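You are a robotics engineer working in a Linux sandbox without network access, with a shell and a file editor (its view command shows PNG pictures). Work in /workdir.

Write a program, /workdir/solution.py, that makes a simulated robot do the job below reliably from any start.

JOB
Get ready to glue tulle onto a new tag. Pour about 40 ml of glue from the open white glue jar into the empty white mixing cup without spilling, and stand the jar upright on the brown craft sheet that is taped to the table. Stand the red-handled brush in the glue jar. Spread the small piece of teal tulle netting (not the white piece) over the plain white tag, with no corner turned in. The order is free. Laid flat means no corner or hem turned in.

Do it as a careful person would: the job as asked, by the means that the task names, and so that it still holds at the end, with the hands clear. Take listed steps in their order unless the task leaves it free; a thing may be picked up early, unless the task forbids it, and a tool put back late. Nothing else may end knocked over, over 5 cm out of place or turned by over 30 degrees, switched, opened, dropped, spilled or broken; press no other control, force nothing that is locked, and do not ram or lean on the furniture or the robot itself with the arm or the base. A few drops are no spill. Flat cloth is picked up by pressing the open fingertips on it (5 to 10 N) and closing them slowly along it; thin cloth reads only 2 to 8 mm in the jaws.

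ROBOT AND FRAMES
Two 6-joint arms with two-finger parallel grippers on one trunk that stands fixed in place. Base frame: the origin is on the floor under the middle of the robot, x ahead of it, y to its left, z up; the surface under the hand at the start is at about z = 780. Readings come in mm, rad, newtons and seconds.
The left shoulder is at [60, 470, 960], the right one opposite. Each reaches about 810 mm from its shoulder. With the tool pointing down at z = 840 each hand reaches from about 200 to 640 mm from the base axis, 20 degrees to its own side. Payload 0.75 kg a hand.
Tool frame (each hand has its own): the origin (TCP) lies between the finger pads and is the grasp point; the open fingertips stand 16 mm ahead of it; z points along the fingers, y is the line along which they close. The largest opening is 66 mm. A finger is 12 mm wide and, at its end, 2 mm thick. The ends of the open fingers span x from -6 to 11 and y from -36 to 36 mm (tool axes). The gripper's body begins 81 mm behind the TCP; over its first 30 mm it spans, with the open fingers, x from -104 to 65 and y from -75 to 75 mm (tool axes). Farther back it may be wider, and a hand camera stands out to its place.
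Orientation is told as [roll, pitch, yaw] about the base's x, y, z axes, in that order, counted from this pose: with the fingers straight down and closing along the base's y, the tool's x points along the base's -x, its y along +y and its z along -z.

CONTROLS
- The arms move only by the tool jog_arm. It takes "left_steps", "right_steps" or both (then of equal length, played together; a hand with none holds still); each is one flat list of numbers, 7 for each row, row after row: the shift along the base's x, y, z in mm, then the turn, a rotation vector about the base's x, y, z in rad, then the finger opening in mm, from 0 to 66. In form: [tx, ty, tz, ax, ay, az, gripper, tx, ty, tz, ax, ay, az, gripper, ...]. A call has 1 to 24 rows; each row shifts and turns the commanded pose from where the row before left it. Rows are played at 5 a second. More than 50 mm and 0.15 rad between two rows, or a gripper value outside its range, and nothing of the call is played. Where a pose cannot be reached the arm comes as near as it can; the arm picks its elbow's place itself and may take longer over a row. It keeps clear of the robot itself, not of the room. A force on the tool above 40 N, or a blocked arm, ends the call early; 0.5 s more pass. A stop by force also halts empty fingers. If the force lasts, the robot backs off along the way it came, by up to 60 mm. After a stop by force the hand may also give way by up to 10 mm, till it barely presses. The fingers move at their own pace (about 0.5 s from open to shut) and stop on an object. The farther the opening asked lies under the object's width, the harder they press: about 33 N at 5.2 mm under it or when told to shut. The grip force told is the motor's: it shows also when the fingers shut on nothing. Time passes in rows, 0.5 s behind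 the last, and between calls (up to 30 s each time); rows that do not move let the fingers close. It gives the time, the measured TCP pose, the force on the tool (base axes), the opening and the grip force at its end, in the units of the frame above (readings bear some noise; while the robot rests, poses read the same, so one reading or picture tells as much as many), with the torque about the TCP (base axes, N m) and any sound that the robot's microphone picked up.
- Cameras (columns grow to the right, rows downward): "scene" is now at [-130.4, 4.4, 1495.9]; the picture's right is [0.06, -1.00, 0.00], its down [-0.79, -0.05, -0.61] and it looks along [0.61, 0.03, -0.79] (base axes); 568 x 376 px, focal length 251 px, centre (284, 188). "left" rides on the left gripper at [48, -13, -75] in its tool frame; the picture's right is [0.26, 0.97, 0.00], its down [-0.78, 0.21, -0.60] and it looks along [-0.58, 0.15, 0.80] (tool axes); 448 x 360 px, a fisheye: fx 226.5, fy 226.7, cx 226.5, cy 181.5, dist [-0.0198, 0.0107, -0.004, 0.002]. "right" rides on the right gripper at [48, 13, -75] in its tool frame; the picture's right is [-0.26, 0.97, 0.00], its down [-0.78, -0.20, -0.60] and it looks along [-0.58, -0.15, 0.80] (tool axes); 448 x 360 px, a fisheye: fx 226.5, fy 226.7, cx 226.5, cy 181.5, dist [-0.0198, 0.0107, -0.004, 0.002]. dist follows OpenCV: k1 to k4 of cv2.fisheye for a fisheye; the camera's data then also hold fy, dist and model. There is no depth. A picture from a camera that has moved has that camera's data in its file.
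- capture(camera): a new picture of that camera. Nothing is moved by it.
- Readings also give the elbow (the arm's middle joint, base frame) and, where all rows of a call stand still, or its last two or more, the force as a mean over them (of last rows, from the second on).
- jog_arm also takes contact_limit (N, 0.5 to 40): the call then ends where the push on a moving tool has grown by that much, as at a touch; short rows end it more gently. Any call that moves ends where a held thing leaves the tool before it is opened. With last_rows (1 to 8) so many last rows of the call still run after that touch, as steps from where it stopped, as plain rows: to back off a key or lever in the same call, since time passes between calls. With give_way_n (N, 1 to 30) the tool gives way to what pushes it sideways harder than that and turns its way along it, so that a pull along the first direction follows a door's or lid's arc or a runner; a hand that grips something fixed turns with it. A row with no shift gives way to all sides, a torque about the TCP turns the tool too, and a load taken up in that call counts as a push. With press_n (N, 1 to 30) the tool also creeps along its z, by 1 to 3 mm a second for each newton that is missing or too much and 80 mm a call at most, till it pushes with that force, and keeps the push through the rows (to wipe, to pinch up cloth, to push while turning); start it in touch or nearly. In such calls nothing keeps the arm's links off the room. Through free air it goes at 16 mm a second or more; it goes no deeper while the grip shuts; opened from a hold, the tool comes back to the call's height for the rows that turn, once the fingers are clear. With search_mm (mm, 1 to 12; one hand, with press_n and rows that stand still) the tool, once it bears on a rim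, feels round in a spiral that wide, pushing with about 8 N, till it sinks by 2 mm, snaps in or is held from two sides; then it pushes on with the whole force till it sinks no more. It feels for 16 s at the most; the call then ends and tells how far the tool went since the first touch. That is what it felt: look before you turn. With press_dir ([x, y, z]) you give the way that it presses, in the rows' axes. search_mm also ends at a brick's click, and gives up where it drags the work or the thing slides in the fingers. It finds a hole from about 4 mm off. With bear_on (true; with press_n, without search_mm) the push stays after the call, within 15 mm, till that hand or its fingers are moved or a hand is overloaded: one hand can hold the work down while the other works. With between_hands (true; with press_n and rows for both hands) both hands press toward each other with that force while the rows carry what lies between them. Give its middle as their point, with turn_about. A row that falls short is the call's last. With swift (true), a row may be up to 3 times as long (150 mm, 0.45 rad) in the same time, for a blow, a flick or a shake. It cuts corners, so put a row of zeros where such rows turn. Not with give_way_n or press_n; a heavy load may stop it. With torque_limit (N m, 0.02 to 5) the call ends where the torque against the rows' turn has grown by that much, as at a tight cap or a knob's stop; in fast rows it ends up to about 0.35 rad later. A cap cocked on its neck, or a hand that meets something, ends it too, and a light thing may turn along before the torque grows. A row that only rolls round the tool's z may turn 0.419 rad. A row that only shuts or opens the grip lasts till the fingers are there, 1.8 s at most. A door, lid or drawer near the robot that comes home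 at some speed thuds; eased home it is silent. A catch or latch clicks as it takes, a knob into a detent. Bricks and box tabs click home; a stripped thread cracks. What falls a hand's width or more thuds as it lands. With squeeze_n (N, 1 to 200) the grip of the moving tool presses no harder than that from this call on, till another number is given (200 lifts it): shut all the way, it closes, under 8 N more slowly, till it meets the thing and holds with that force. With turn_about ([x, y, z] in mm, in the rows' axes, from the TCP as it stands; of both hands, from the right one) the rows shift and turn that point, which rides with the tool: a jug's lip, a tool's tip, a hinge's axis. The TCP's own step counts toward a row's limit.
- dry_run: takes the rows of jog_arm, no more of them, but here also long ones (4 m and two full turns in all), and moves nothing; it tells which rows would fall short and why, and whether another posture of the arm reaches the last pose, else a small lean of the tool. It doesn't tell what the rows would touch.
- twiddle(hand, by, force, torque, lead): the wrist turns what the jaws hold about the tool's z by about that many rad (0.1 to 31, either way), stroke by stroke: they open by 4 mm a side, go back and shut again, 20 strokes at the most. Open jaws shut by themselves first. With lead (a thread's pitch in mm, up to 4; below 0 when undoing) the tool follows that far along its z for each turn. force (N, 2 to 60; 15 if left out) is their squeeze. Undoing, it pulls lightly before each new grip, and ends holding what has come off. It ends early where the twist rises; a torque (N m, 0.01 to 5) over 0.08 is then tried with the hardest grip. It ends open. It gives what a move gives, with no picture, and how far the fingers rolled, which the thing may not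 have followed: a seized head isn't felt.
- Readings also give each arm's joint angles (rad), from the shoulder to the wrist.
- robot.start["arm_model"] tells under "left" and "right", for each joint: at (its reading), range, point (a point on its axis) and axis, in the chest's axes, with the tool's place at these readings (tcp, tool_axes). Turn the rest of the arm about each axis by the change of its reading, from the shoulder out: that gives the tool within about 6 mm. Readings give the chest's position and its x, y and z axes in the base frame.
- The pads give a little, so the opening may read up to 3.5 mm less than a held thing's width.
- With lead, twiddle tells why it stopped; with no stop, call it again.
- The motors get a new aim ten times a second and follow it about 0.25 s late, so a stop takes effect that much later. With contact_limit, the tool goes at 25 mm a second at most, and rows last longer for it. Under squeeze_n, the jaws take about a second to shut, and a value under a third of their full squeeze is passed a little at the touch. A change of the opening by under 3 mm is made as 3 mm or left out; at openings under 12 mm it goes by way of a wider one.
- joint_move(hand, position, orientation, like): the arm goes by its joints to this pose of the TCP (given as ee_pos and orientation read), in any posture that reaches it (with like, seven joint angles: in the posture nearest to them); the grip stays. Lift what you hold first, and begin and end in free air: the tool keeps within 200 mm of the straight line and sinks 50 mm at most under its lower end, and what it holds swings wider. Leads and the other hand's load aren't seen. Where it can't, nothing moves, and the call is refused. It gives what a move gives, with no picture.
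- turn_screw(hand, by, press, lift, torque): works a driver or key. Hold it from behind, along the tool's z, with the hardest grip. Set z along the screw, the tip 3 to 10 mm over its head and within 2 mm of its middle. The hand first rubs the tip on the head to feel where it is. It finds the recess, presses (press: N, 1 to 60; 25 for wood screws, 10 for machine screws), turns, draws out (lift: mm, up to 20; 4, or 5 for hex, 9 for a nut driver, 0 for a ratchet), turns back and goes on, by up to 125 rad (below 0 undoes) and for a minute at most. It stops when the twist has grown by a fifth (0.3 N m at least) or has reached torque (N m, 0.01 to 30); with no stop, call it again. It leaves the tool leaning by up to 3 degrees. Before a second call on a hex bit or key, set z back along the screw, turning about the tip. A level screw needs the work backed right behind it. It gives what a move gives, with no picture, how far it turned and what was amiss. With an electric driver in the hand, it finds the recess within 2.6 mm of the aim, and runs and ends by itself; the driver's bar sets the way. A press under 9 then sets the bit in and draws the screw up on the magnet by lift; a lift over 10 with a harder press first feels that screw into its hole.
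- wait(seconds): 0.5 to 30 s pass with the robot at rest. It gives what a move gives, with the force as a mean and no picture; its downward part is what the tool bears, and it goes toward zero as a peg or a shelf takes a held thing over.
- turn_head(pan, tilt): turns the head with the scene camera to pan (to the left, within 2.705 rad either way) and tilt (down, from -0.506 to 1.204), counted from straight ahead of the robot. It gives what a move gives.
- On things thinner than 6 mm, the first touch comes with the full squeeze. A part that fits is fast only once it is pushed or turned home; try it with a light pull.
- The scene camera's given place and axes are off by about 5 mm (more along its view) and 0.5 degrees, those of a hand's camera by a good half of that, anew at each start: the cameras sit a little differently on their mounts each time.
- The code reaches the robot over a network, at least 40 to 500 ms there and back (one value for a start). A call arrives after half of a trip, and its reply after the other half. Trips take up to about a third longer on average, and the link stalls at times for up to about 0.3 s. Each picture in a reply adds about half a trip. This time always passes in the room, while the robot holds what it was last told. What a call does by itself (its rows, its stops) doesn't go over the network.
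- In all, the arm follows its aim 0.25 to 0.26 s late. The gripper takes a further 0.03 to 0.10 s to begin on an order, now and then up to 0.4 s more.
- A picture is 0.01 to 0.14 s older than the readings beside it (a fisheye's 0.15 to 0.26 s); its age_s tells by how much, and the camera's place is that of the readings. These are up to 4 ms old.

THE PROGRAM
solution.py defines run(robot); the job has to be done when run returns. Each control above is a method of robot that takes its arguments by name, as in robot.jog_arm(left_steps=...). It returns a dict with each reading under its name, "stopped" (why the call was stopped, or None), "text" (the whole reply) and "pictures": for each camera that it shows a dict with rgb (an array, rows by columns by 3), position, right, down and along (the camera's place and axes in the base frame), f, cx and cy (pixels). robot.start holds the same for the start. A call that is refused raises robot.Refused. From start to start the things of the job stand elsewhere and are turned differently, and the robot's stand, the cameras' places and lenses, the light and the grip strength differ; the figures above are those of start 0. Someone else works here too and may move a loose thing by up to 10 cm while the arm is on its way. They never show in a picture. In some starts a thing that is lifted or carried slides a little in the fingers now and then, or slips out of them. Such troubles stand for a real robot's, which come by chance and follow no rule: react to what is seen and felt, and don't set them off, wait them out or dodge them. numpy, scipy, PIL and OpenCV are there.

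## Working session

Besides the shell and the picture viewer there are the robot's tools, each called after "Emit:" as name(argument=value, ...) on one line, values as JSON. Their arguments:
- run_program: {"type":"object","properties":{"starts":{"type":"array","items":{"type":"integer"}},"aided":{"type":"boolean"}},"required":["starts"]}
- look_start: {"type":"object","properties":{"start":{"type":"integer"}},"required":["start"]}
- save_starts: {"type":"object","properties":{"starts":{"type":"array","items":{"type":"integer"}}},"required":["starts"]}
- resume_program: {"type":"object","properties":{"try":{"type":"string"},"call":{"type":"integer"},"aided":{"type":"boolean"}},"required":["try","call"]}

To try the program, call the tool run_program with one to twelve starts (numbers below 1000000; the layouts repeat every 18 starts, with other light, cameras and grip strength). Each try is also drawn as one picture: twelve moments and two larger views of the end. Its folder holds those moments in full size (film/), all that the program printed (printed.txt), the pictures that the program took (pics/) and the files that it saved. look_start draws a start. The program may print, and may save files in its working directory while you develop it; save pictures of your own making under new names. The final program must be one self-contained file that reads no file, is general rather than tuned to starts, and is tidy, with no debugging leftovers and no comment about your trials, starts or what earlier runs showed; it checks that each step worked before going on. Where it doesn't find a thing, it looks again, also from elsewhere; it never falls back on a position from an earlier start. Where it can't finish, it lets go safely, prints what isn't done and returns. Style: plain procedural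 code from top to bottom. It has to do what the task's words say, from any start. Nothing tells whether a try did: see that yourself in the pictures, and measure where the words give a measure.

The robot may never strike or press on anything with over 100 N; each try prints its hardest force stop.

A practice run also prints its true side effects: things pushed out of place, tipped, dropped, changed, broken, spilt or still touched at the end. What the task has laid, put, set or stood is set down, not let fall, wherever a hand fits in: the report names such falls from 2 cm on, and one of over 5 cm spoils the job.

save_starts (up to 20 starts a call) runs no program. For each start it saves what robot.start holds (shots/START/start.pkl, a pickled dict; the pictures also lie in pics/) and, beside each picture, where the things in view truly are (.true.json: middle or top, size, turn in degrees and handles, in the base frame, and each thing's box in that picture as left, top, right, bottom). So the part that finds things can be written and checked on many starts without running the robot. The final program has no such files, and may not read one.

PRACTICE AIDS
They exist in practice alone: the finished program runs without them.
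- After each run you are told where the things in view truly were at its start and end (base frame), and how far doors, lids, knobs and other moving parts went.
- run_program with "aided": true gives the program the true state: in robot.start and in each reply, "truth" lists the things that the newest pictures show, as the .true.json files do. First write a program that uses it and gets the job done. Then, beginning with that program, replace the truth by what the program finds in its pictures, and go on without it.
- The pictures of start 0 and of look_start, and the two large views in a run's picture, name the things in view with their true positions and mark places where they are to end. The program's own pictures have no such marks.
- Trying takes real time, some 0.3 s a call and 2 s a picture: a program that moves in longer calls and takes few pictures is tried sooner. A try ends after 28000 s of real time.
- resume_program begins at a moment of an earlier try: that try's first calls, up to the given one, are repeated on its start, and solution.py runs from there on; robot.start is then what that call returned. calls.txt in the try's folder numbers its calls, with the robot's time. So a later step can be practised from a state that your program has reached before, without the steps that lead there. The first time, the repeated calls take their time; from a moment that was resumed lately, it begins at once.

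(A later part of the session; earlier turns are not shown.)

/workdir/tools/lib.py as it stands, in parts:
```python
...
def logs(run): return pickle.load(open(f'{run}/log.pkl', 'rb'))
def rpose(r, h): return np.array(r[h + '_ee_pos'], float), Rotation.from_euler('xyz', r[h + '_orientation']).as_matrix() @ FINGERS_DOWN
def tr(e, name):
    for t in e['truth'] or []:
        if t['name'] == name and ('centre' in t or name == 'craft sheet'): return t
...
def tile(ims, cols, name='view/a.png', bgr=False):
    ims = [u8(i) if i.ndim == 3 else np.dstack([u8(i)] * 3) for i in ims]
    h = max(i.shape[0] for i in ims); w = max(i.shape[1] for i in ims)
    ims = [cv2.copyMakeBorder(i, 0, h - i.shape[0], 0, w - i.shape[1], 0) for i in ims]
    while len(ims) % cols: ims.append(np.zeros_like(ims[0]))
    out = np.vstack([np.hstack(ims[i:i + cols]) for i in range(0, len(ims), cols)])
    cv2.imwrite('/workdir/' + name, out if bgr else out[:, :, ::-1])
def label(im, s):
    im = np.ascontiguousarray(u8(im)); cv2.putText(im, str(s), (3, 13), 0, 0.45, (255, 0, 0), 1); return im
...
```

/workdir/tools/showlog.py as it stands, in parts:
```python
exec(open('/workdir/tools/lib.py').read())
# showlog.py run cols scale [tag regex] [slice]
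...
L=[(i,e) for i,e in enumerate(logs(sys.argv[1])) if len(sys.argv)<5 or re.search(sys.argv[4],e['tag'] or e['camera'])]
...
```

```bash
cd /workdir && cut -c1-210 runs/020_start0/dev.txt | head -150
```

```text
28s#5 mount [-2.40 1.20 -0.60] [0.20 0.22 0.38]
28s#5   survey tag [390.2 119.1 779.0] 0.36 err[20.2 3.1]
28s#5   survey jar [489.8 247.2 882.0] 1.10 err[-2.18 -13.8]
28s#5   survey tulle [500.7 -18.8 782.0] 1.00 err[10.7 -17.8]
28s#5   survey cup [363.1 323.0 832.5] 0.19 err[1.11 -17.0]
32s#6   notice tulle ([496.5 -18.5 782.0], 1.00) err[6.5 -17.5]
32s#6 pinch 6.6 [-0.99 -0.16 0.00] 18.0 5118.0 (73.1, 79.3) T[490.0 -1.00 783.0] cz [0, 1, 1, 2] top 9.0 open 0.99
34s#7   notice tulle ([496.3 -14.8 782.0], 0.92) err[6.3 -13.8]
37s#8   side offset 6.2
40s#9   side offset -0.75
44s#9   touched -3.0 12.9 [4.9 -6.2 4.8]
44s#10   down -0.17 1.25 T[490.0 -1.00 783.0] cz [0, 1, 1, 2] top 9.0 open 0.99
48s#10   shut 0.00 T[483.0 -2.00 783.0] cz [0, 0, 1, 2] top 8.0 open 0.99
49s#10 TROUBLE the fingers missed the tulle
51s#11   notice tulle ([488.5 -19.0 782.0], 1.00) err[5.5 -17.0]
51s#11 pinch 6.5 [-1.00 -0.08 0.00] 16.0 5129.0 (72.7, 79.2) T[483.0 -2.00 783.0] cz [0, 0, 1, 2] top 9.0 open 0.99
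53s#12   notice tulle ([489.7 -14.4 782.0], 1.00) err[6.7 -12.4]
56s#13   side offset 5.8
61s#14   side offset -0.25
64s#14   touched -3.0 8.9 [-9.8 10.8 2.30]
64s#15   down 1.54 0.75 T[483.0 -2.00 783.0] cz [0, 0, 1, 2] top 9.0 open 0.99
69s#15   shut 0.00 T[479.0 -1.00 783.0] cz [0, 0, 1, 2] top 8.0 open 1.0
71s#15 TROUBLE the fingers missed the tulle
73s#16   notice tulle ([485.3 -18.6 782.0], 1.00) err[6.3 -17.6]
73s#16 pinch 5.2 [-0.99 -0.10 0.00] 14.0 5043.0 (73.9, 78.4) T[479.0 -1.00 783.0] cz [0, 0, 1, 2] top 9.0 open 0.99
75s#17   notice tulle ([485.7 -17.2 782.0], 1.00) err[6.7 -16.2]
78s#18   side offset 6.8
80s#19   side offset -0.25
84s#19   touched -3.0 14.2 [4.7 -6.5 5.1]
84s#20   down 0.46 0.75 T[479.0 -1.00 783.0] cz [0, 0, 1, 2] top 9.0 open 0.99
88s#20   shut 0.00 T[479.0 -2.00 783.0] cz [0, 0, 1, 2] top 7.0 open 0.99
90s#20 TROUBLE the fingers missed the tulle
92s#21   notice tulle ([485.7 -21.5 782.0], 1.00) err[6.7 -20.5]
92s#21 pinch 5.2 [-0.98 -0.21 0.00] 16.0 4605.0 (74.5, 79.2) T[479.0 -1.00 783.0] cz [0, 0, 1, 2] top 9.0 open 0.99
94s#22   notice tulle ([485.2 -17.8 782.0], 1.00) err[6.2 -16.8]
97s#23   side offset 3.8
100s#23   touched -3.0 7.2 [11.4 -11.6 14.2]
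100s#24   down -2.30 0.75 T[479.0 -2.00 783.0] cz [1, 0, 1, 2] top 8.0 open 0.99
104s#24   shut 1.30 T[474.0 -1.00 784.0] cz [0, 8, 8, 4] top 9.0 open 0.89
107s#24 draw (1.57, 1.56)
119s#25   notice tag None 
129s#26   notice tag None 
132s#27   notice tag None 
136s#28   notice tag None 
140s#29   notice tag None 
144s#30   notice tag None 
153s#31   notice tag None 
156s#32   notice tag None 
162s#33   notice tag None 
165s#34   notice tag None 
169s#35   notice tag None 
172s#36   notice tag None 
172s#36 TROUBLE the tag was not found
181s#36   touch -1.00 2.10 [-5.5 8.8 4.2]
182s#36   touched -2.90 3.8 [-6.0 7.9 4.7]
188s#37   notice tulle ([490.2 -28.8 782.0], 1.00) err[7.2 -18.8]
188s#37 pinch 10.0 [-1.00 0.00 0.00] 20.0 4655.0 (78.0, 70.0) T[483.0 -10.0 784.0] cz [1, 15, 1, 5] top 15.0 open 0.92
190s#38   notice tulle ([489.7 -25.8 782.0], 1.00) err[6.7 -15.8]
193s#39   side offset 12.8
195s#40   side offset -1.75
199s#40   touched -3.0 12.9 [0.70 -1.00 5.3]
199s#41   down 0.42 1.25 T[483.0 -10.0 784.0] cz [1, 15, 1, 5] top 15.0 open 0.92
203s#41   shut 1.30 T[481.0 -13.0 785.0] cz [1, 14, 0, 2] top 14.0 open 0.88
206s#41 draw (1.57, 1.56)
218s#42   notice tag None 
228s#43   notice tag ([339.3 -56.7 785.6], 0.31) err[-30.7 -172.7]
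233s#44   notice tag ([370.3 96.2 780.2], 0.37) err[0.31 -19.8]
233s#44 draw (1.47, 1.68)
240s#45   notice tag None 
250s#46   notice tag ([377.4 100.5 783.4], 0.57) err[7.4 -15.5]
250s#46 draw (1.52, 1.61)
258s#47   notice tag None 
268s#48   notice tag None 
271s#49   notice tag None 
275s#50   notice tag None 
278s#51   notice tag None 
282s#52   notice tag None 
292s#53   notice tag None 
295s#54   notice tag ([683.1 81.7 788.8], 0.28) err[313.1 -34.3]
303s#55   notice tag None 
308s#56   notice tag None 
312s#57   notice tag None 
316s#58   notice tag None 
320s#59   notice tag None 
320s#59 TROUBLE the tag was not found
328s#59   touched -1.00 4.0 [4.8 -4.3 4.8]
334s#60   notice tulle ([489.7 -36.2 782.0], 0.95) err[7.7 -19.2]
334s#60 pinch 17.9 [-0.98 0.19 0.00] 26.0 4772.0 (79.0, 71.3) T[482.0 -17.0 784.0] cz [2, 15, 1, 4] top 15.0 open 0.91
336s#61   notice tulle ([486.0 -31.8 782.0], 0.65) err[4.0 -14.8]
340s#62   side offset 7.2
344s#63   side offset -0.25
348s#63   touched -3.0 8.1 [6.3 -5.1 5.1]
348s#64   down 1.40 4.8 T[482.0 -17.0 784.0] cz [2, 15, 1, 4] top 15.0 open 0.91
352s#64   shut 1.40 T[471.0 -18.0 784.0] cz [0, 20, 1, 4] top 20.0 open 0.82
355s#64 TROUBLE the tag is out of reach
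363s#64   touch -1.00 1.30 [-13.0 12.0 3.2]
364s#64   touched -3.7 3.9 [-11.5 11.7 5.6]
377s#65   notice bare spot ([642.6 216.6 780.0], -0.02) err[-97.4 96.6]
379s#66   notice bare spot ([671.1 222.6 780.0], -0.02) err[-68.9 102.6]
381s#67   notice jar ([497.9 256.4 881.2], 1.03) err[5.9 -4.6]
387s#68   crust [489.9 262.8 857.3] [-8.0 6.3 -7.7] 0.56 0.24
394s#69   crust [487.8 262.8 859.5] [-2.15 -0.01 2.16] 0.50 0.37
397s#70   crust [486.2 262.4 857.6] [-1.58 -0.36 -1.86] 0.45 0.28
400s#70 jar shut 54.6 [31.8] [-1.18 -0.30 -4.5]
403s#71   grip [1.21 -1.51 4.1] 0.27 53.6 J[487.0 264.0 896.0] tilt 4
408s#72   notice cup None 
411s#73   notice cup None 
414s#74   notice cup None 
418s#75   notice cup None 
423s#76   notice cup None 
428s#77   notice cup None 
431s#78   notice cup ([364.1 337.1 799.8], 0.17) err[2.07 -2.93]
436s#79   notice cup None 
441s#80   notice cup None 
445s#81   notice cup None 
450s#82   notice cup None 
454s#83   notice cup None 
454s#83 TROUBLE the cup was not found
466s#83   touched -1.00 4.2 [-1.30 1.50 6.7]
476s#84   notice bare spot ([645.6 216.6 780.0], -0.02) err[-94.4 96.6]
478s#85   notice jar ([494.8 255.6 879.9], 0.95) err[5.8 -3.4]
484s#86   crust [487.0 261.1 858.9] [-7.8 5.5 -6.1] 0.56 0.30
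488s#87   crust [484.2 261.2 858.5] [-2.80 0.13 -0.42] 0.43 0.33
492s#88   crust [483.2 260.4 857.9] [-0.94 -0.84 -0.60] 0.43 0.30
494s#88 jar shut 53.9 [31.5] [-3.3 2.03 -2.88]
497s#89   grip [2.83 -1.57 3.5] 0.28 53.8 J[486.0 263.0 896.0] tilt 4
502s#90   notice cup None 
505s#91   notice cup None 
509s#92   notice cup None 
512s#93   notice cup None 
517s#94   notice cup None 
522s#95   notice cup None 
525s#96   notice cup None 
531s#97   notice cup None 
535s#98   notice cup None 
540s#99   notice cup None 
544s#100   notice cup None 
544s#100 TROUBLE the cup was not found
549s#100 STOPPED left stopped in row 19 (left hand): the held thing left the tool; the commanded pose is now the measured one 0.00
555s#101   notice bare spot ([645.6 213.6 780.0], -0.02) err[-94.4 93.6]
557s#102   notice jar ([456.1 123.9 865.0], 0.95) err[12.1 -4.1]
560s#103   notice jar ([449.8 119.1 880.4], 1.08) err[5.8 -8.9]
566s#104   crust [442.8 125.3 859.6] [-7.0 6.2 -5.4] 0.56 0.27
570s#105   crust [441.1 126.4 859.5] [-1.68 1.11 -0.07] 0.50 0.34
575s#106   crust [439.5 126.3 859.4] [-1.66 -0.13 -0.16] 0.46 0.30
580s#106 jar shut 53.3 [33.2] [-2.45 -1.27 -3.1]
582s#106 STOPPED left stopped in row 8 (left hand): the held thing left the tool; the commanded pose is now the measured one 0.00
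582s#106 TROUBLE the jar slipped out of the fingers
588s#107   notice bare spot ([641.1 216.6 780.0], -0.02) err[-98.9 96.6]
591s#108   notice jar ([444.0 106.4 879.8], 0.88) err[6.0 -8.6]
```

View /workdir/runs/020_start0/film.png

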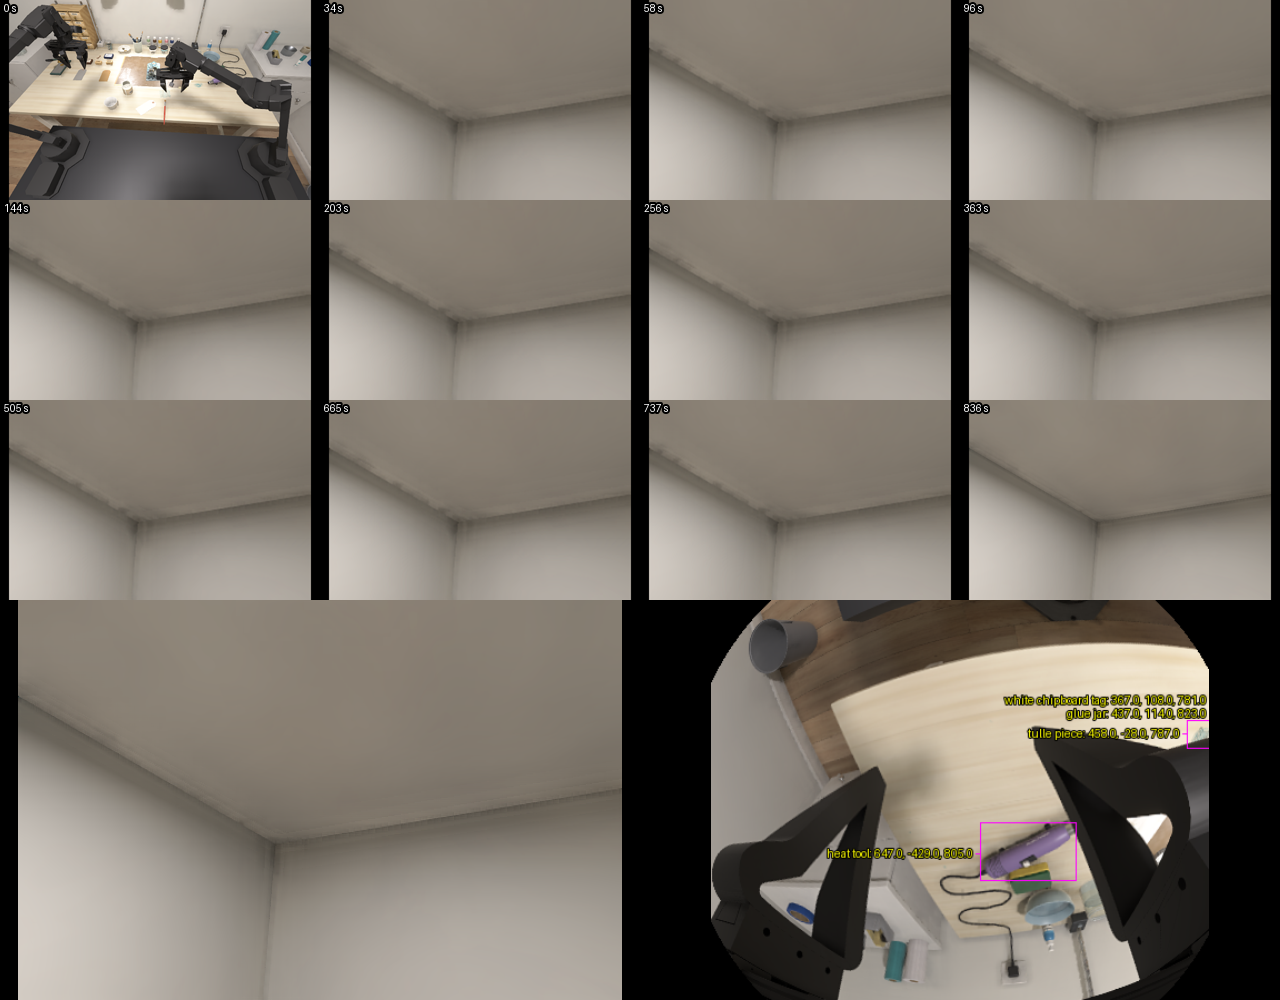

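```bash
cd /workdir && sed -i '/turn_head(pan=2/d' src/90_run.py && cat tools/showlog.py; cat > tools/show.py <<'E'
exec(open('/workdir/tools/lib.py').read())
# show.py cols scale run:idx,idx run:idx ...
cols, sc = int(sys.argv[1]), float(sys.argv[2]); ims = []
for a in sys.argv[3:]:
    run, idx = a.split(':'); L = logs('/workdir/runs/' + run.replace('s', '_start'))
    ks = []
    for w in idx.split(','):
        ks += list(range(*map(int, w.split('-')))) if '-' in w else [int(w)]
    for k in ks:
        if k < len(L): ims.append(label(cv2.resize(L[k]['pic']['rgb'], None, fx=sc, fy=sc, interpolation=cv2.INTER_AREA if sc < 1 else cv2.INTER_CUBIC), f"{run}#{k} {L[k]['tag'].split('<')[0]}"))
tile(ims, cols)
E
python3 tools/show.py 4 1 020s0:25,26,44,45,46,72,78,79
```

```text
exec(open('/workdir/tools/lib.py').read())
# showlog.py run cols scale [tag regex] [slice]
import re
L=[(i,e) for i,e in enumerate(logs(sys.argv[1])) if len(sys.argv)<5 or re.search(sys.argv[4],e['tag'] or e['camera'])]
if len(sys.argv)>5: L=eval('L['+sys.argv[5]+']')
sc=float(sys.argv[3])
tile([label(cv2.resize(e['pic']['rgb'],None,fx=sc,fy=sc,interpolation=cv2.INTER_AREA if sc<1 else cv2.INTER_CUBIC),f"{i} {e['tag']} t={e['reply']['t']}") for i,e in L],int(sys.argv[2]))
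```

View /workdir/view/a.png

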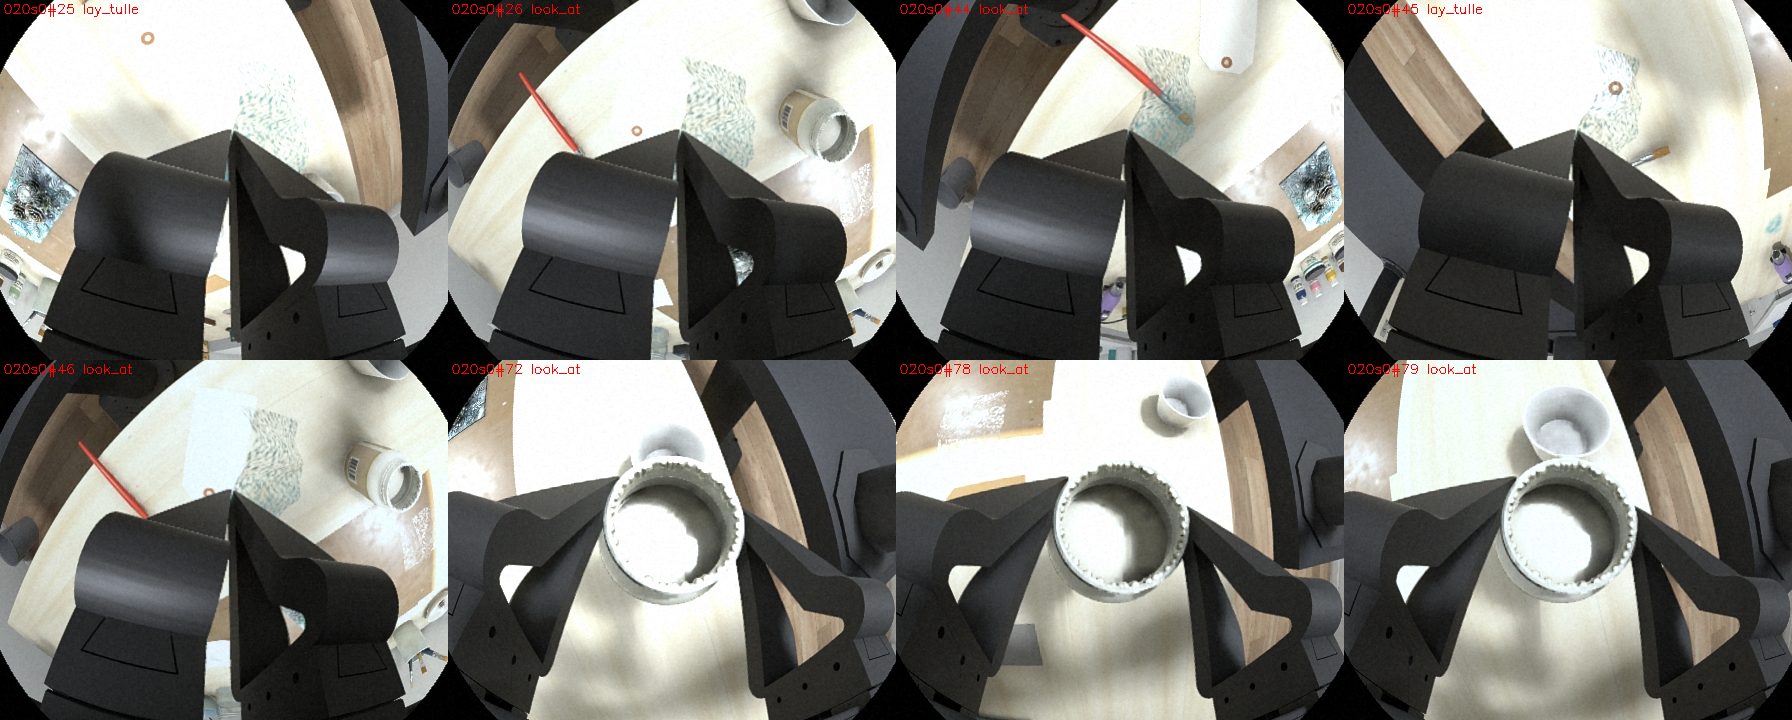

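```bash
cd /workdir && grep -v "notice.*None" runs/020_start1/dev.txt | cut -c1-170 | grep -v "  rim\|  grip" 
```

```text
31s#5 mount [0.80 0.80 -2.20] [0.23 0.23 0.27]
31s#5   survey jar [449.7 455.8 865.0] 1.22 err[-9.3 9.8]
31s#5   survey cup [307.6 277.4 845.6] 0.27 err[-0.38 6.4]
31s#5   survey tag [445.1 141.5 788.1] 0.55 err[-2.94 12.5]
31s#5   survey tulle [441.5 -33.9 782.0] 0.98 err[1.55 17.1]
31s#5   survey brush [270.4 -50.7 754.0] 1.00 err[-17.6 4.3]
35s#6   notice tulle ([440.8 -37.2 782.0], 1.00) err[0.79 13.8]
35s#6 pinch 3.7 [-0.99 -0.15 0.00] 12.0 4512.0 (68.1, 71.2) T[440.0 -51.0 783.0] cz [0, 1, 1, 2] top 9.0 open 0.99
37s#7   notice tulle ([441.0 -37.0 782.0], 1.00) err[0.98 14.0]
41s#8   side offset 2.25
44s#8   touch -3.0 -0.32 [3.1 -5.5 5.5]
46s#8   touched -10.0 6.2 [6.5 -9.2 10.3]
46s#9   down -0.68 -0.25 T[441.0 -53.0 782.0] cz [0, 2, 1, 3] top 12.0 open 0.98
50s#9   shut 1.30 T[428.0 -59.0 787.0] cz [0, 5, 1, 32] top 32.0 open 0.78
54s#9 draw (1.79, 1.29)
65s#10   notice tag ([448.7 139.2 782.7], 0.60) err[0.75 10.2]
77s#11   laid T[461.0 135.0 789.0] cz [6, 1, 2, 28] top 28.0 open 0.8 [-2.50 1.90 -8.5]
86s#12   notice tag ([447.1 139.2 780.6], 0.65) err[-0.91 10.2]
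86s#12   notice tulle ([463.7 153.6 782.0], 0.45) err[2.67 18.6]
86s#12 SPREAD -2.11 21.9 0.45 (66.7, 66.3) T[461.0 135.0 788.0] cz [9, 1, 1, 19] top 19.0 open 0.87 off[2.54 14.1]
86s#12 TROUBLE the tulle doesn't lie open over the tag
92s#14   notice tulle ([465.1 161.9 782.0], 0.45) err[4.1 26.9]
97s#16   notice tulle ([467.9 158.1 782.0], 0.58) err[6.9 23.1]
102s#18   notice tulle ([464.0 162.3 782.0], 0.48) err[2.99 27.3]
108s#20   notice tulle ([462.6 159.0 782.0], 0.47) err[1.64 24.0]
110s#21   notice tulle ([464.4 154.2 782.0], 0.47) err[3.4 19.2]
110s#21 pinch -2.96 [-0.97 -0.22 0.00] 0.00 2118.0 (68.0, 64.6) T[461.0 135.0 788.0] cz [9, 1, 1, 19] top 19.0 open 0.87
112s#22   notice tulle ([472.9 155.2 782.0], 0.57) err[11.9 20.2]
116s#23   side offset 3.8
119s#23   touch -3.0 3.2 [6.4 -4.6 9.0]
120s#23   touched -6.8 6.9 [6.0 -3.4 15.0]
120s#24   down -3.3 1.75 T[463.0 134.0 785.0] cz [13, 1, 7, 7] top 15.0 open 0.94
126s#24   shut 1.30 T[459.0 136.0 790.0] cz [12, 28, 8, 21] top 34.0 open 0.67
129s#24 draw (1.79, 1.29)
139s#25   notice tag ([440.3 135.5 780.1], 0.71) err[1.33 9.5]
152s#26   laid T[468.0 125.0 790.0] cz [11, 23, 17, 19] top 30.0 open 0.73 [-3.4 2.50 -7.5]
162s#27   notice tag ([438.4 136.4 780.0], 0.57) err[-0.60 10.4]
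162s#27 TROUBLE the tulle doesn't lie open over the tag
176s#32   notice tulle ([700.9 84.2 782.0], 0.56) err[232.9 -41.8]
199s#39   notice tulle ([535.5 -264.5 782.0], 0.42) err[67.5 -390.5]
202s#40 TROUBLE the tulle was not found
238s#51   notice tulle ([537.0 -266.4 782.0], 0.41) err[69.0 -392.4]
242s#52 TROUBLE the tulle was not found
265s#59   notice tulle ([694.0 121.5 782.0], 0.66) err[226.0 -4.5]
281s#64   notice tulle ([536.6 -265.2 782.0], 0.42) err[68.6 -391.2]
285s#65 TROUBLE the tulle was not found
312s#73   notice tulle ([470.2 144.5 782.0], 0.40) err[2.21 18.5]
323s#77   notice tulle ([536.0 -263.5 782.0], 0.41) err[68.0 -389.5]
327s#78 TROUBLE the tulle was not found
332s#79   notice bare spot ([576.5 187.1 780.0], -0.02) err[-113.5 117.1]
337s#80   notice jar ([449.7 452.8 875.9], 1.15) err[-9.3 6.8]
343s#81   crust [451.6 439.8 862.4] [1.86 -13.0 -2.57] 0.67 0.27
347s#82   crust [454.2 438.5 863.7] [2.58 -1.28 1.31] 0.55 0.36
350s#83   crust [454.7 438.4 864.9] [0.53 -0.08 1.13] 0.56 0.32
353s#83 jar shut 55.9 [32.3] [-1.19 -0.23 -6.8]
363s#85   notice cup ([298.9 279.4 832.9], 0.20) err[-9.1 8.4]
370s#86 tilt 30.0 volume 0.00 0.57
373s#87 tilt 35.0 volume 0.00 0.53
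376s#88 tilt 37.5 volume 0.00 0.64
379s#89 tilt 40.0 volume 0.00 0.53
382s#90 tilt 42.5 volume 3.7 0.50
385s#91 tilt 45.0 volume 15.3 0.42
388s#92 tilt 47.5 volume 0.00 0.49
391s#93 tilt 50.0 volume 0.00 0.64
394s#94 tilt 52.5 volume 0.00 0.60
397s#95 tilt 55.0 volume 0.00 0.44
400s#96 tilt 57.5 volume 0.00 0.46
402s#97 tilt 60.0 volume 0.00 0.50
405s#98 tilt 62.5 volume 0.00 0.72
408s#99 tilt 65.0 volume 0.00 0.42
411s#100 tilt 67.5 volume 16.7 0.79
414s#101 tilt 70.0 volume 24.3 0.57
417s#102 tilt 72.5 volume 35.3 0.61
423s#103 POURED (38.9, 0.69)
427s#104 POURED (41.2, 0.73)
446s#104   touched -3.0 8.1 [-5.5 1.90 8.5]
446s#104 jar down J[586.0 187.0 827.0] tilt 9
452s#105   crust [580.0 180.3 858.9] [2.21 -6.1 -10.6] 0.75 0.34
452s#105 JAR J[587.0 184.0 823.0] tilt 0
462s#106   notice brush ([271.0 -43.1 779.0], 1.00) err[-17.0 11.9]
462s#106 brush left [260.5 -43.2 780.0] [1.00 0.01 0.00] 0.00
467s#107   handle [-0.00 -2.53 0.00] [1.00 -0.00 0.00]
469s#108   handle [-0.01 -1.59 0.00] [-1.00 0.01 -0.00]
474s#108   touch -2.00 1.70 [0.60 -0.50 4.0]
475s#108   touched -5.3 3.8 [5.6 -15.5 12.6]
477s#108 brush shut 6.5 B[288.0 -51.0 785.0] tilt 91 z [776.0, 794.0]
504s#109   watch [2.11 -5.5 -4.2] 0.79
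507s#110   watch [11.8 -9.6 -9.0] 0.76
507s#110   sights (([0.78 -0.56 -0.28], 4.0, 77.2, [-0.25 0.13 -0.96]), ([0.41 -0.89 -0.20], 3.8, 78.4, [-0.25 0.10 -0.96])) B[616.0 170.0 979.0] tilt 17 z [889.0, 1070.0
507s#110 ALIGN [-0.00 -1.08 3.9] 27.8 miss[-2.69 1.53]
511s#111 brush in B[588.0 185.0 876.0] tilt 17 z [786.0, 967.0] J[587.0 184.0 823.0] tilt 0 miss[-2.96 1.36]
521s#112   watch [7.3 -6.0 -8.0] 0.72
521s#112 BRUSH None B[604.0 175.0 866.0] tilt 30 z [782.0, 949.0] J[587.0 184.0 823.0] tilt 0
521s#112 TROUBLE the brush doesn't stand in the jar
548s#123 TROUBLE the brush was not found
552s#124 STOPPED left stopped in row 4 (left hand): the force on the tool passed its limit at 40 N (the readings are from after the stop) (hand on the other arm); the com
581s#132 STOPPED left stopped in row 8 (left hand): the force on the tool passed its limit at 40 N (the readings are from after the stop) (hand on the other arm); the com
584s#134 TROUBLE the brush was not found
616s#145 TROUBLE the brush was not found
```

```bash
cd /workdir && grep -v "notice.*None" runs/020_start3/dev.txt | cut -c1-190 | grep -v "  rim\|  grip\|side offset\|  notice tulle\|crust"; echo; tail -n +150 runs/020_start0/dev.txt | grep -v "notice.*None\|crust" | cut -c1-260
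```

```text
27s#5 mount [-1.00 2.00 -1.20] [0.16 0.13 0.18]
27s#5   survey jar [479.5 420.9 876.4] 1.20 err[-3.5 -1.09]
27s#5   survey cup [304.6 337.5 841.8] 0.30 err[4.6 -5.5]
27s#5   survey tag [359.6 180.5 785.9] 0.61 err[6.6 -1.51]
27s#5   survey tulle [699.5 -41.0 782.0] 0.57 err[259.5 110.0]
27s#5   survey brush [255.9 -187.1 741.7] 1.00 err[-32.1 -32.1]
50s#10   touch -2.00 0.80 [7.8 8.6 8.6]
51s#10   touched -6.2 5.2 [4.0 4.7 11.0]
66s#11 pinch 6.0 [-0.99 -0.12 0.00] 16.0 4842.0 (70.5, 75.7) T[442.0 -56.0 783.0] cz [0, 1, 1, 4] top 10.0 open 0.99
72s#13   touch -3.0 2.84 [4.5 -5.0 7.6]
73s#13   touched -7.2 6.6 [10.5 -12.1 10.1]
73s#14   down -1.23 -1.25 T[443.0 -59.0 782.0] cz [0, 1, 1, 4] top 11.0 open 1.0
77s#14   shut 1.40 T[427.0 -65.0 784.0] cz [9, 1, 1, 4] top 16.0 open 0.8
80s#14 draw (0.87, 2.12)
89s#15   notice tag ([354.6 184.4 781.9], 0.70) err[1.63 2.41]
96s#16   laid T[360.0 177.0 786.0] cz [15, 5, 8, 4] top 15.0 open 0.83 [-8.7 11.3 2.30]
104s#17   notice tag ([354.4 184.3 781.8], 0.69) err[1.38 2.30]
104s#17 SPREAD 0.15 -16.1 0.49 (65.6, 55.6) T[358.0 182.0 786.0] cz [10, 2, 1, 6] top 18.0 open 0.89 off[-1.04 -4.9]
104s#17 TROUBLE the tulle doesn't lie open over the tag
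107s#18 pinch 7.0 [-0.97 0.25 0.00] 0.00 2081.0 (65.5, 55.0) T[358.0 182.0 786.0] cz [10, 2, 1, 6] top 18.0 open 0.89
113s#20 TROUBLE the tulle was no longer in its place
116s#21 pinch 7.0 [-0.97 0.25 0.00] 0.00 2185.0 (64.8, 55.0) T[358.0 182.0 786.0] cz [10, 2, 1, 6] top 18.0 open 0.89
121s#23 TROUBLE the tulle was no longer in its place
123s#24 pinch 7.0 [-0.97 0.25 0.00] 0.00 2126.0 (65.8, 55.7) T[358.0 182.0 786.0] cz [10, 2, 1, 6] top 18.0 open 0.89
128s#26 TROUBLE the tulle was no longer in its place
131s#27 pinch 7.0 [-0.97 0.25 0.00] 0.00 2162.0 (65.4, 55.7) T[358.0 182.0 786.0] cz [10, 2, 1, 6] top 18.0 open 0.89
135s#29 TROUBLE the tulle was no longer in its place
138s#30 pinch 7.2 [-0.97 0.26 0.00] 0.00 2113.0 (65.3, 54.9) T[358.0 182.0 786.0] cz [10, 2, 1, 6] top 18.0 open 0.89
147s#33   touched -3.0 6.3 [1.00 -1.20 6.1]
147s#34   down -0.16 0.25 T[359.0 183.0 786.0] cz [17, 3, 1, 5] top 17.0 open 0.86
152s#34   shut 0.00 T[358.0 190.0 786.0] cz [15, 2, 3, 18] top 18.0 open 0.84
153s#34 TROUBLE the fingers missed the tulle
157s#35   notice bare spot ([578.9 76.2 780.0], -0.02) err[-111.1 106.2]
164s#37   notice jar ([476.3 424.4 880.1], 1.01) err[-6.7 2.36]
166s#38   notice jar ([480.9 425.6 876.0], 1.20) err[-2.12 3.6]
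180s#41 jar shut 54.0 [32.6] [-4.0 2.58 -3.6]
188s#43   notice cup ([298.1 350.4 832.4], 0.26) err[-1.93 7.4]
194s#44 tilt 30.0 volume 0.00 0.46
196s#45 tilt 35.0 volume 0.00 0.53
198s#46 tilt 37.5 volume 0.00 0.43
200s#47 tilt 40.0 volume 0.00 0.47
203s#48 tilt 42.5 volume 0.00 0.63
205s#49 tilt 45.0 volume 0.00 0.42
207s#50 tilt 47.5 volume 0.00 0.56
209s#51 tilt 50.0 volume 0.00 0.38
212s#52 tilt 52.5 volume 0.00 0.59
214s#53 tilt 55.0 volume 0.00 0.53
216s#54 tilt 57.5 volume 0.00 0.55
218s#55 tilt 60.0 volume 0.00 0.53
220s#56 tilt 62.5 volume 11.2 0.58
223s#57 tilt 65.0 volume 20.1 0.57
225s#58 tilt 67.5 volume 36.0 0.56
230s#59 POURED (3.3, 0.59)
233s#60 POURED (9.2, 0.59)
252s#60   touch -3.0 1.86 [2.70 0.50 4.1]
253s#60   touched -8.1 5.9 [4.0 -0.50 6.3]
253s#60 jar down J[581.0 75.0 824.0] tilt 1
258s#61 JAR J[582.0 75.0 823.0] tilt 0
267s#62   notice brush ([264.9 -153.8 785.2], 1.00) err[-23.1 1.18]
267s#62 brush left [254.4 -153.2 780.0] [1.00 -0.06 0.00] 20.0
270s#63   handle [0.01 0.22 0.00] [-1.00 0.04 -0.00]
274s#64   handle [-0.13 -2.27 0.00] [-1.00 0.06 -0.00]
277s#64   touched -2.00 8.2 [-3.4 10.3 13.1]
279s#64 brush shut 6.5 B[288.0 -156.0 785.0] tilt 91 z [776.0, 793.0]
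301s#65   watch [-0.86 -2.57 0.00] 0.79
303s#66   watch [-5.7 0.96 7.2] 0.80
303s#66   sights (([0.69 -0.63 -0.36], 7.1, 74.7, [-0.29 0.22 -0.93]), ([0.34 -0.89 -0.31], 5.1, 72.8, [-0.26 0.22 -0.94])) B[614.0 56.0 977.0] tilt 21 z [888.0, 1066.0] J[582.0 75.0 823.0] 
303s#66 ALIGN [0.00 2.31 7.3] 23.8 miss[-6.0 4.2]
308s#67   watch [-4.4 2.97 3.8] 0.80
310s#68   watch [-0.61 -1.82 0.00] 0.78
310s#68   sights (([0.31 -0.90 -0.31], 0.20, 74.1, [-0.26 0.23 -0.94]), ([0.64 -0.67 -0.37], -0.07, 73.2, [-0.29 0.23 -0.93])) B[620.0 53.0 973.0] tilt 22 z [884.0, 1062.0] J[582.0 75.0 823.
310s#68 ALIGN [-0.00 -0.64 -0.17] 23.7 miss[-0.06 5.4]
314s#69 brush in B[619.0 53.0 970.0] tilt 22 z [881.0, 1058.0] J[582.0 75.0 823.0] tilt 0 miss[0.36 4.8]
321s#70   watch [-0.58 1.15 0.00] 0.76
321s#70 BRUSH None B[597.0 62.0 866.0] tilt 30 z [782.0, 949.0] J[582.0 75.0 823.0] tilt 0
321s#70 TROUBLE the brush doesn't stand in the jar
329s#75 STOPPED left stopped in row 5 (left hand): the arm was blocked (hand on the other arm); the commanded pose is now the measured one 65.9
345s#80 STOPPED left stopped in row 6 (left hand): the force on the tool passed its limit at 40 N (the readings are from after the stop) (hand on the other arm); the commanded pose is now th
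347s#81 TROUBLE the brush was not found
374s#92 TROUBLE the brush was not found
401s#103 TROUBLE the brush was not found

591s#108   notice jar ([444.0 106.4 879.8], 0.88) err[6.0 -8.6]
608s#111 jar shut 53.4 [33.0] [-1.57 1.12 -2.68]
611s#112   grip [1.24 -1.69 4.7] 0.27 53.4 J[437.0 117.0 900.0] tilt 2
626s#115   notice cup ([360.4 337.0 798.5], 0.17) err[-1.65 -3.0]
665s#124 TROUBLE the cup was not found
673s#124   touched -1.00 4.2 [3.3 -0.90 6.1]
691s#129   notice brush ([319.0 -28.2 785.1], 1.00) err[-19.0 -23.2]
694s#130   notice brush ([316.5 -24.1 783.5], 1.00) err[-21.5 -19.1]
694s#130 brush left [306.0 -24.6 780.0] [1.00 0.05 0.00] 0.00
708s#131   handle [-0.04 3.4 0.00] [1.00 0.01 0.00]
712s#132   handle [-0.01 1.18 0.00] [1.00 0.00 0.00]
719s#132   touched -2.00 13.8 [2.10 -5.7 4.8]
721s#132 brush shut 0.00 B[338.0 -10.0 785.0] tilt 91 z [775.0, 794.0]
721s#132 TROUBLE the fingers missed the brush
726s#133   notice brush ([312.4 4.5 781.1], 1.00) err[-22.6 -24.5]
726s#133 brush left [302.1 2.30 780.0] [0.98 0.21 0.00] 0.00
732s#134   handle [-1.11 5.5 0.00] [0.98 0.20 0.00]
734s#135   handle [-0.12 0.66 0.00] [0.98 0.19 0.00]
740s#135   touched -2.00 10.2 [2.80 -5.5 4.4]
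742s#135 brush shut 0.00 B[337.0 25.0 785.0] tilt 91 z [776.0, 794.0]
742s#135 TROUBLE the fingers missed the brush
748s#136   notice brush ([321.8 -32.5 786.8], 1.00) err[-19.2 -19.5]
748s#136 brush left [311.3 -32.5 780.0] [1.00 0.01 0.00] 0.00
754s#137   handle [-0.06 2.61 0.00] [1.00 0.02 0.00]
758s#138   handle [-0.02 1.00 0.00] [1.00 0.02 0.00]
762s#138   touched -2.00 11.6 [2.80 -3.8 4.8]
765s#138 brush shut 0.00 B[342.0 -16.0 785.0] tilt 91 z [776.0, 793.0]
765s#138 TROUBLE the fingers missed the brush
770s#139   notice brush ([314.3 0.99 784.8], 1.00) err[-20.7 -27.0]
770s#139 brush left [304.3 -1.99 780.0] [0.96 0.28 0.00] 0.00
775s#140   handle [-1.82 6.5 0.00] [0.96 0.27 0.00]
777s#141   handle [-0.22 0.79 0.00] [0.96 0.26 0.00]
782s#141   touched -2.00 9.0 [2.50 -5.1 5.3]
785s#141 brush shut 6.6 B[337.0 24.0 785.0] tilt 91 z [775.0, 794.0]
806s#142   watch [-1.86 2.09 14.2] 0.77
809s#143   watch [-10.9 8.0 7.4] 0.74
809s#143   sights (([0.72 -0.55 -0.43], -6.0, 71.7, [-0.34 0.27 -0.90]), ([0.39 -0.81 -0.43], -0.49, 74.0, [-0.30 0.33 -0.89])) B[484.0 87.0 968.0] tilt 24 z [880.0, 1055.0] J[437.0 114.0 823.0] tilt 1
809s#143 ALIGN [-0.00 -12.5 -4.9] 22.8 miss[6.9 12.6]
813s#144   watch [-15.2 5.8 11.3] 0.78
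816s#145   watch [-2.36 1.13 15.4] 0.75
816s#145   sights (([0.38 -0.82 -0.43], -2.07, 68.1, [-0.30 0.33 -0.90]), ([0.72 -0.54 -0.43], -0.35, 62.7, [-0.33 0.27 -0.90])) B[470.0 80.0 969.0] tilt 24 z [881.0, 1056.0] J[437.0 114.0 823.0] tilt 1
816s#145 ALIGN [-0.00 4.0 -0.76] 15.4 miss[1.03 -2.06]
822s#146 brush in B[453.0 106.0 876.0] tilt 24 z [789.0, 964.0] J[437.0 114.0 823.0] tilt 1 miss[12.2 5.2]
829s#147   watch [-6.5 6.5 11.1] 0.73
829s#147 BRUSH None B[452.0 103.0 866.0] tilt 30 z [782.0, 949.0] J[437.0 114.0 823.0] tilt 1
829s#147 TROUBLE the brush doesn't stand in the jar
```

```bash
cd /workdir && python3 - <<'E'
exec(open('/workdir/tools/lib.py').read())
L=logs('runs/020_start0')
ims=[]
for k in [88,89,90,92,94,96,98,100,106,111,112,123]:
    e=L[k]; t=tr(e,'glue jar'); p,a=rpose(e['reply'],'left')
    print(k,e['reply']['t'],e['reply']['left_gripper_width'],e['reply']['left_grip_force'],p,t and (t['centre'],t['tilt'], a.T@(np.array(t['centre'])-p)))
    ims.append(label(e['pic']['rgb'][60:300,100:380],k))
tile(ims,6)
E
grep -n "left the tool" -B6 -A2 runs/020_start0/calls.txt | cut -c1-200 | head -40; cat runs/020_start0/printed.txt | tail
```

```text
88 492.0 65.9 0.0 [484.7 263.8 852.6] ([489.0, 259.0, 822.0], 0, array([-18.6,  -5. ,  24.6]))
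89 496.9 53.8 30.7 [485.2 264.1 928.8] ([486.0, 263.0, 896.0], 4, array([-22.3,  -1.7,  24. ]))
90 502.1 53.6 30.7 [394.5 438.5 916.4] ([400.0, 438.0, 884.0], 9, array([-20.7,  -4.9,  25. ]))
92 508.8 53.6 30.3 [466.9 477.  968.9] ([471.0, 480.0, 936.0], 11, array([-22.4,  -2.9,  24.4]))
94 517.1 53.4 30.6 [431.2 393.6 972.9] ([436.0, 398.0, 941.0], 11, array([-23.4,  -1.6,  22.6]))
96 525.4 53.3 29.5 [491.3 536.2 979.1] ([493.0, 536.0, 937.0], 4, array([-24.1,  -1.8,  34.5]))
98 535.2 53.1 29.1 [457.5 263.6 985.4] ([458.0, 267.0, 938.0], 1, array([-29.8,   3. ,  36.9]))
100 543.7 53.1 29.2 [375.3 -12.6 983.8] ([378.0, -2.0, 927.0], 5, array([-41.2,  -0.8,  40.5]))
106 575.3 65.9 0.1 [441.7 130.2 851.8] ([444.0, 128.0, 822.0], 0, array([-20.1,  -3.1,  22. ]))
111 603.1 65.9 0.0 [436.7 115.6 854.6] ([438.0, 115.0, 823.0], 1, array([-22.4,  -1.2,  22.3]))
112 610.8 53.4 33.0 [436.2 113.5 934.2] ([437.0, 117.0, 900.0], 2, array([-26.7,   0.2,  21.7]))
123 660.6 52.2 29.1 [432.8 114.4 969.7] ([435.0, 128.0, 933.0], 10, array([-31.6,   1.2,  23.1]))
Not done: spread the tulle over the tag (the tag is out of reach).
The jar could not be put back: the jar slipped out of the fingers
Not done: pour the glue and stand the jar on the sheet (the cup was not found).
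Not done: stand the brush in the jar (the brush doesn't stand in the jar).
```

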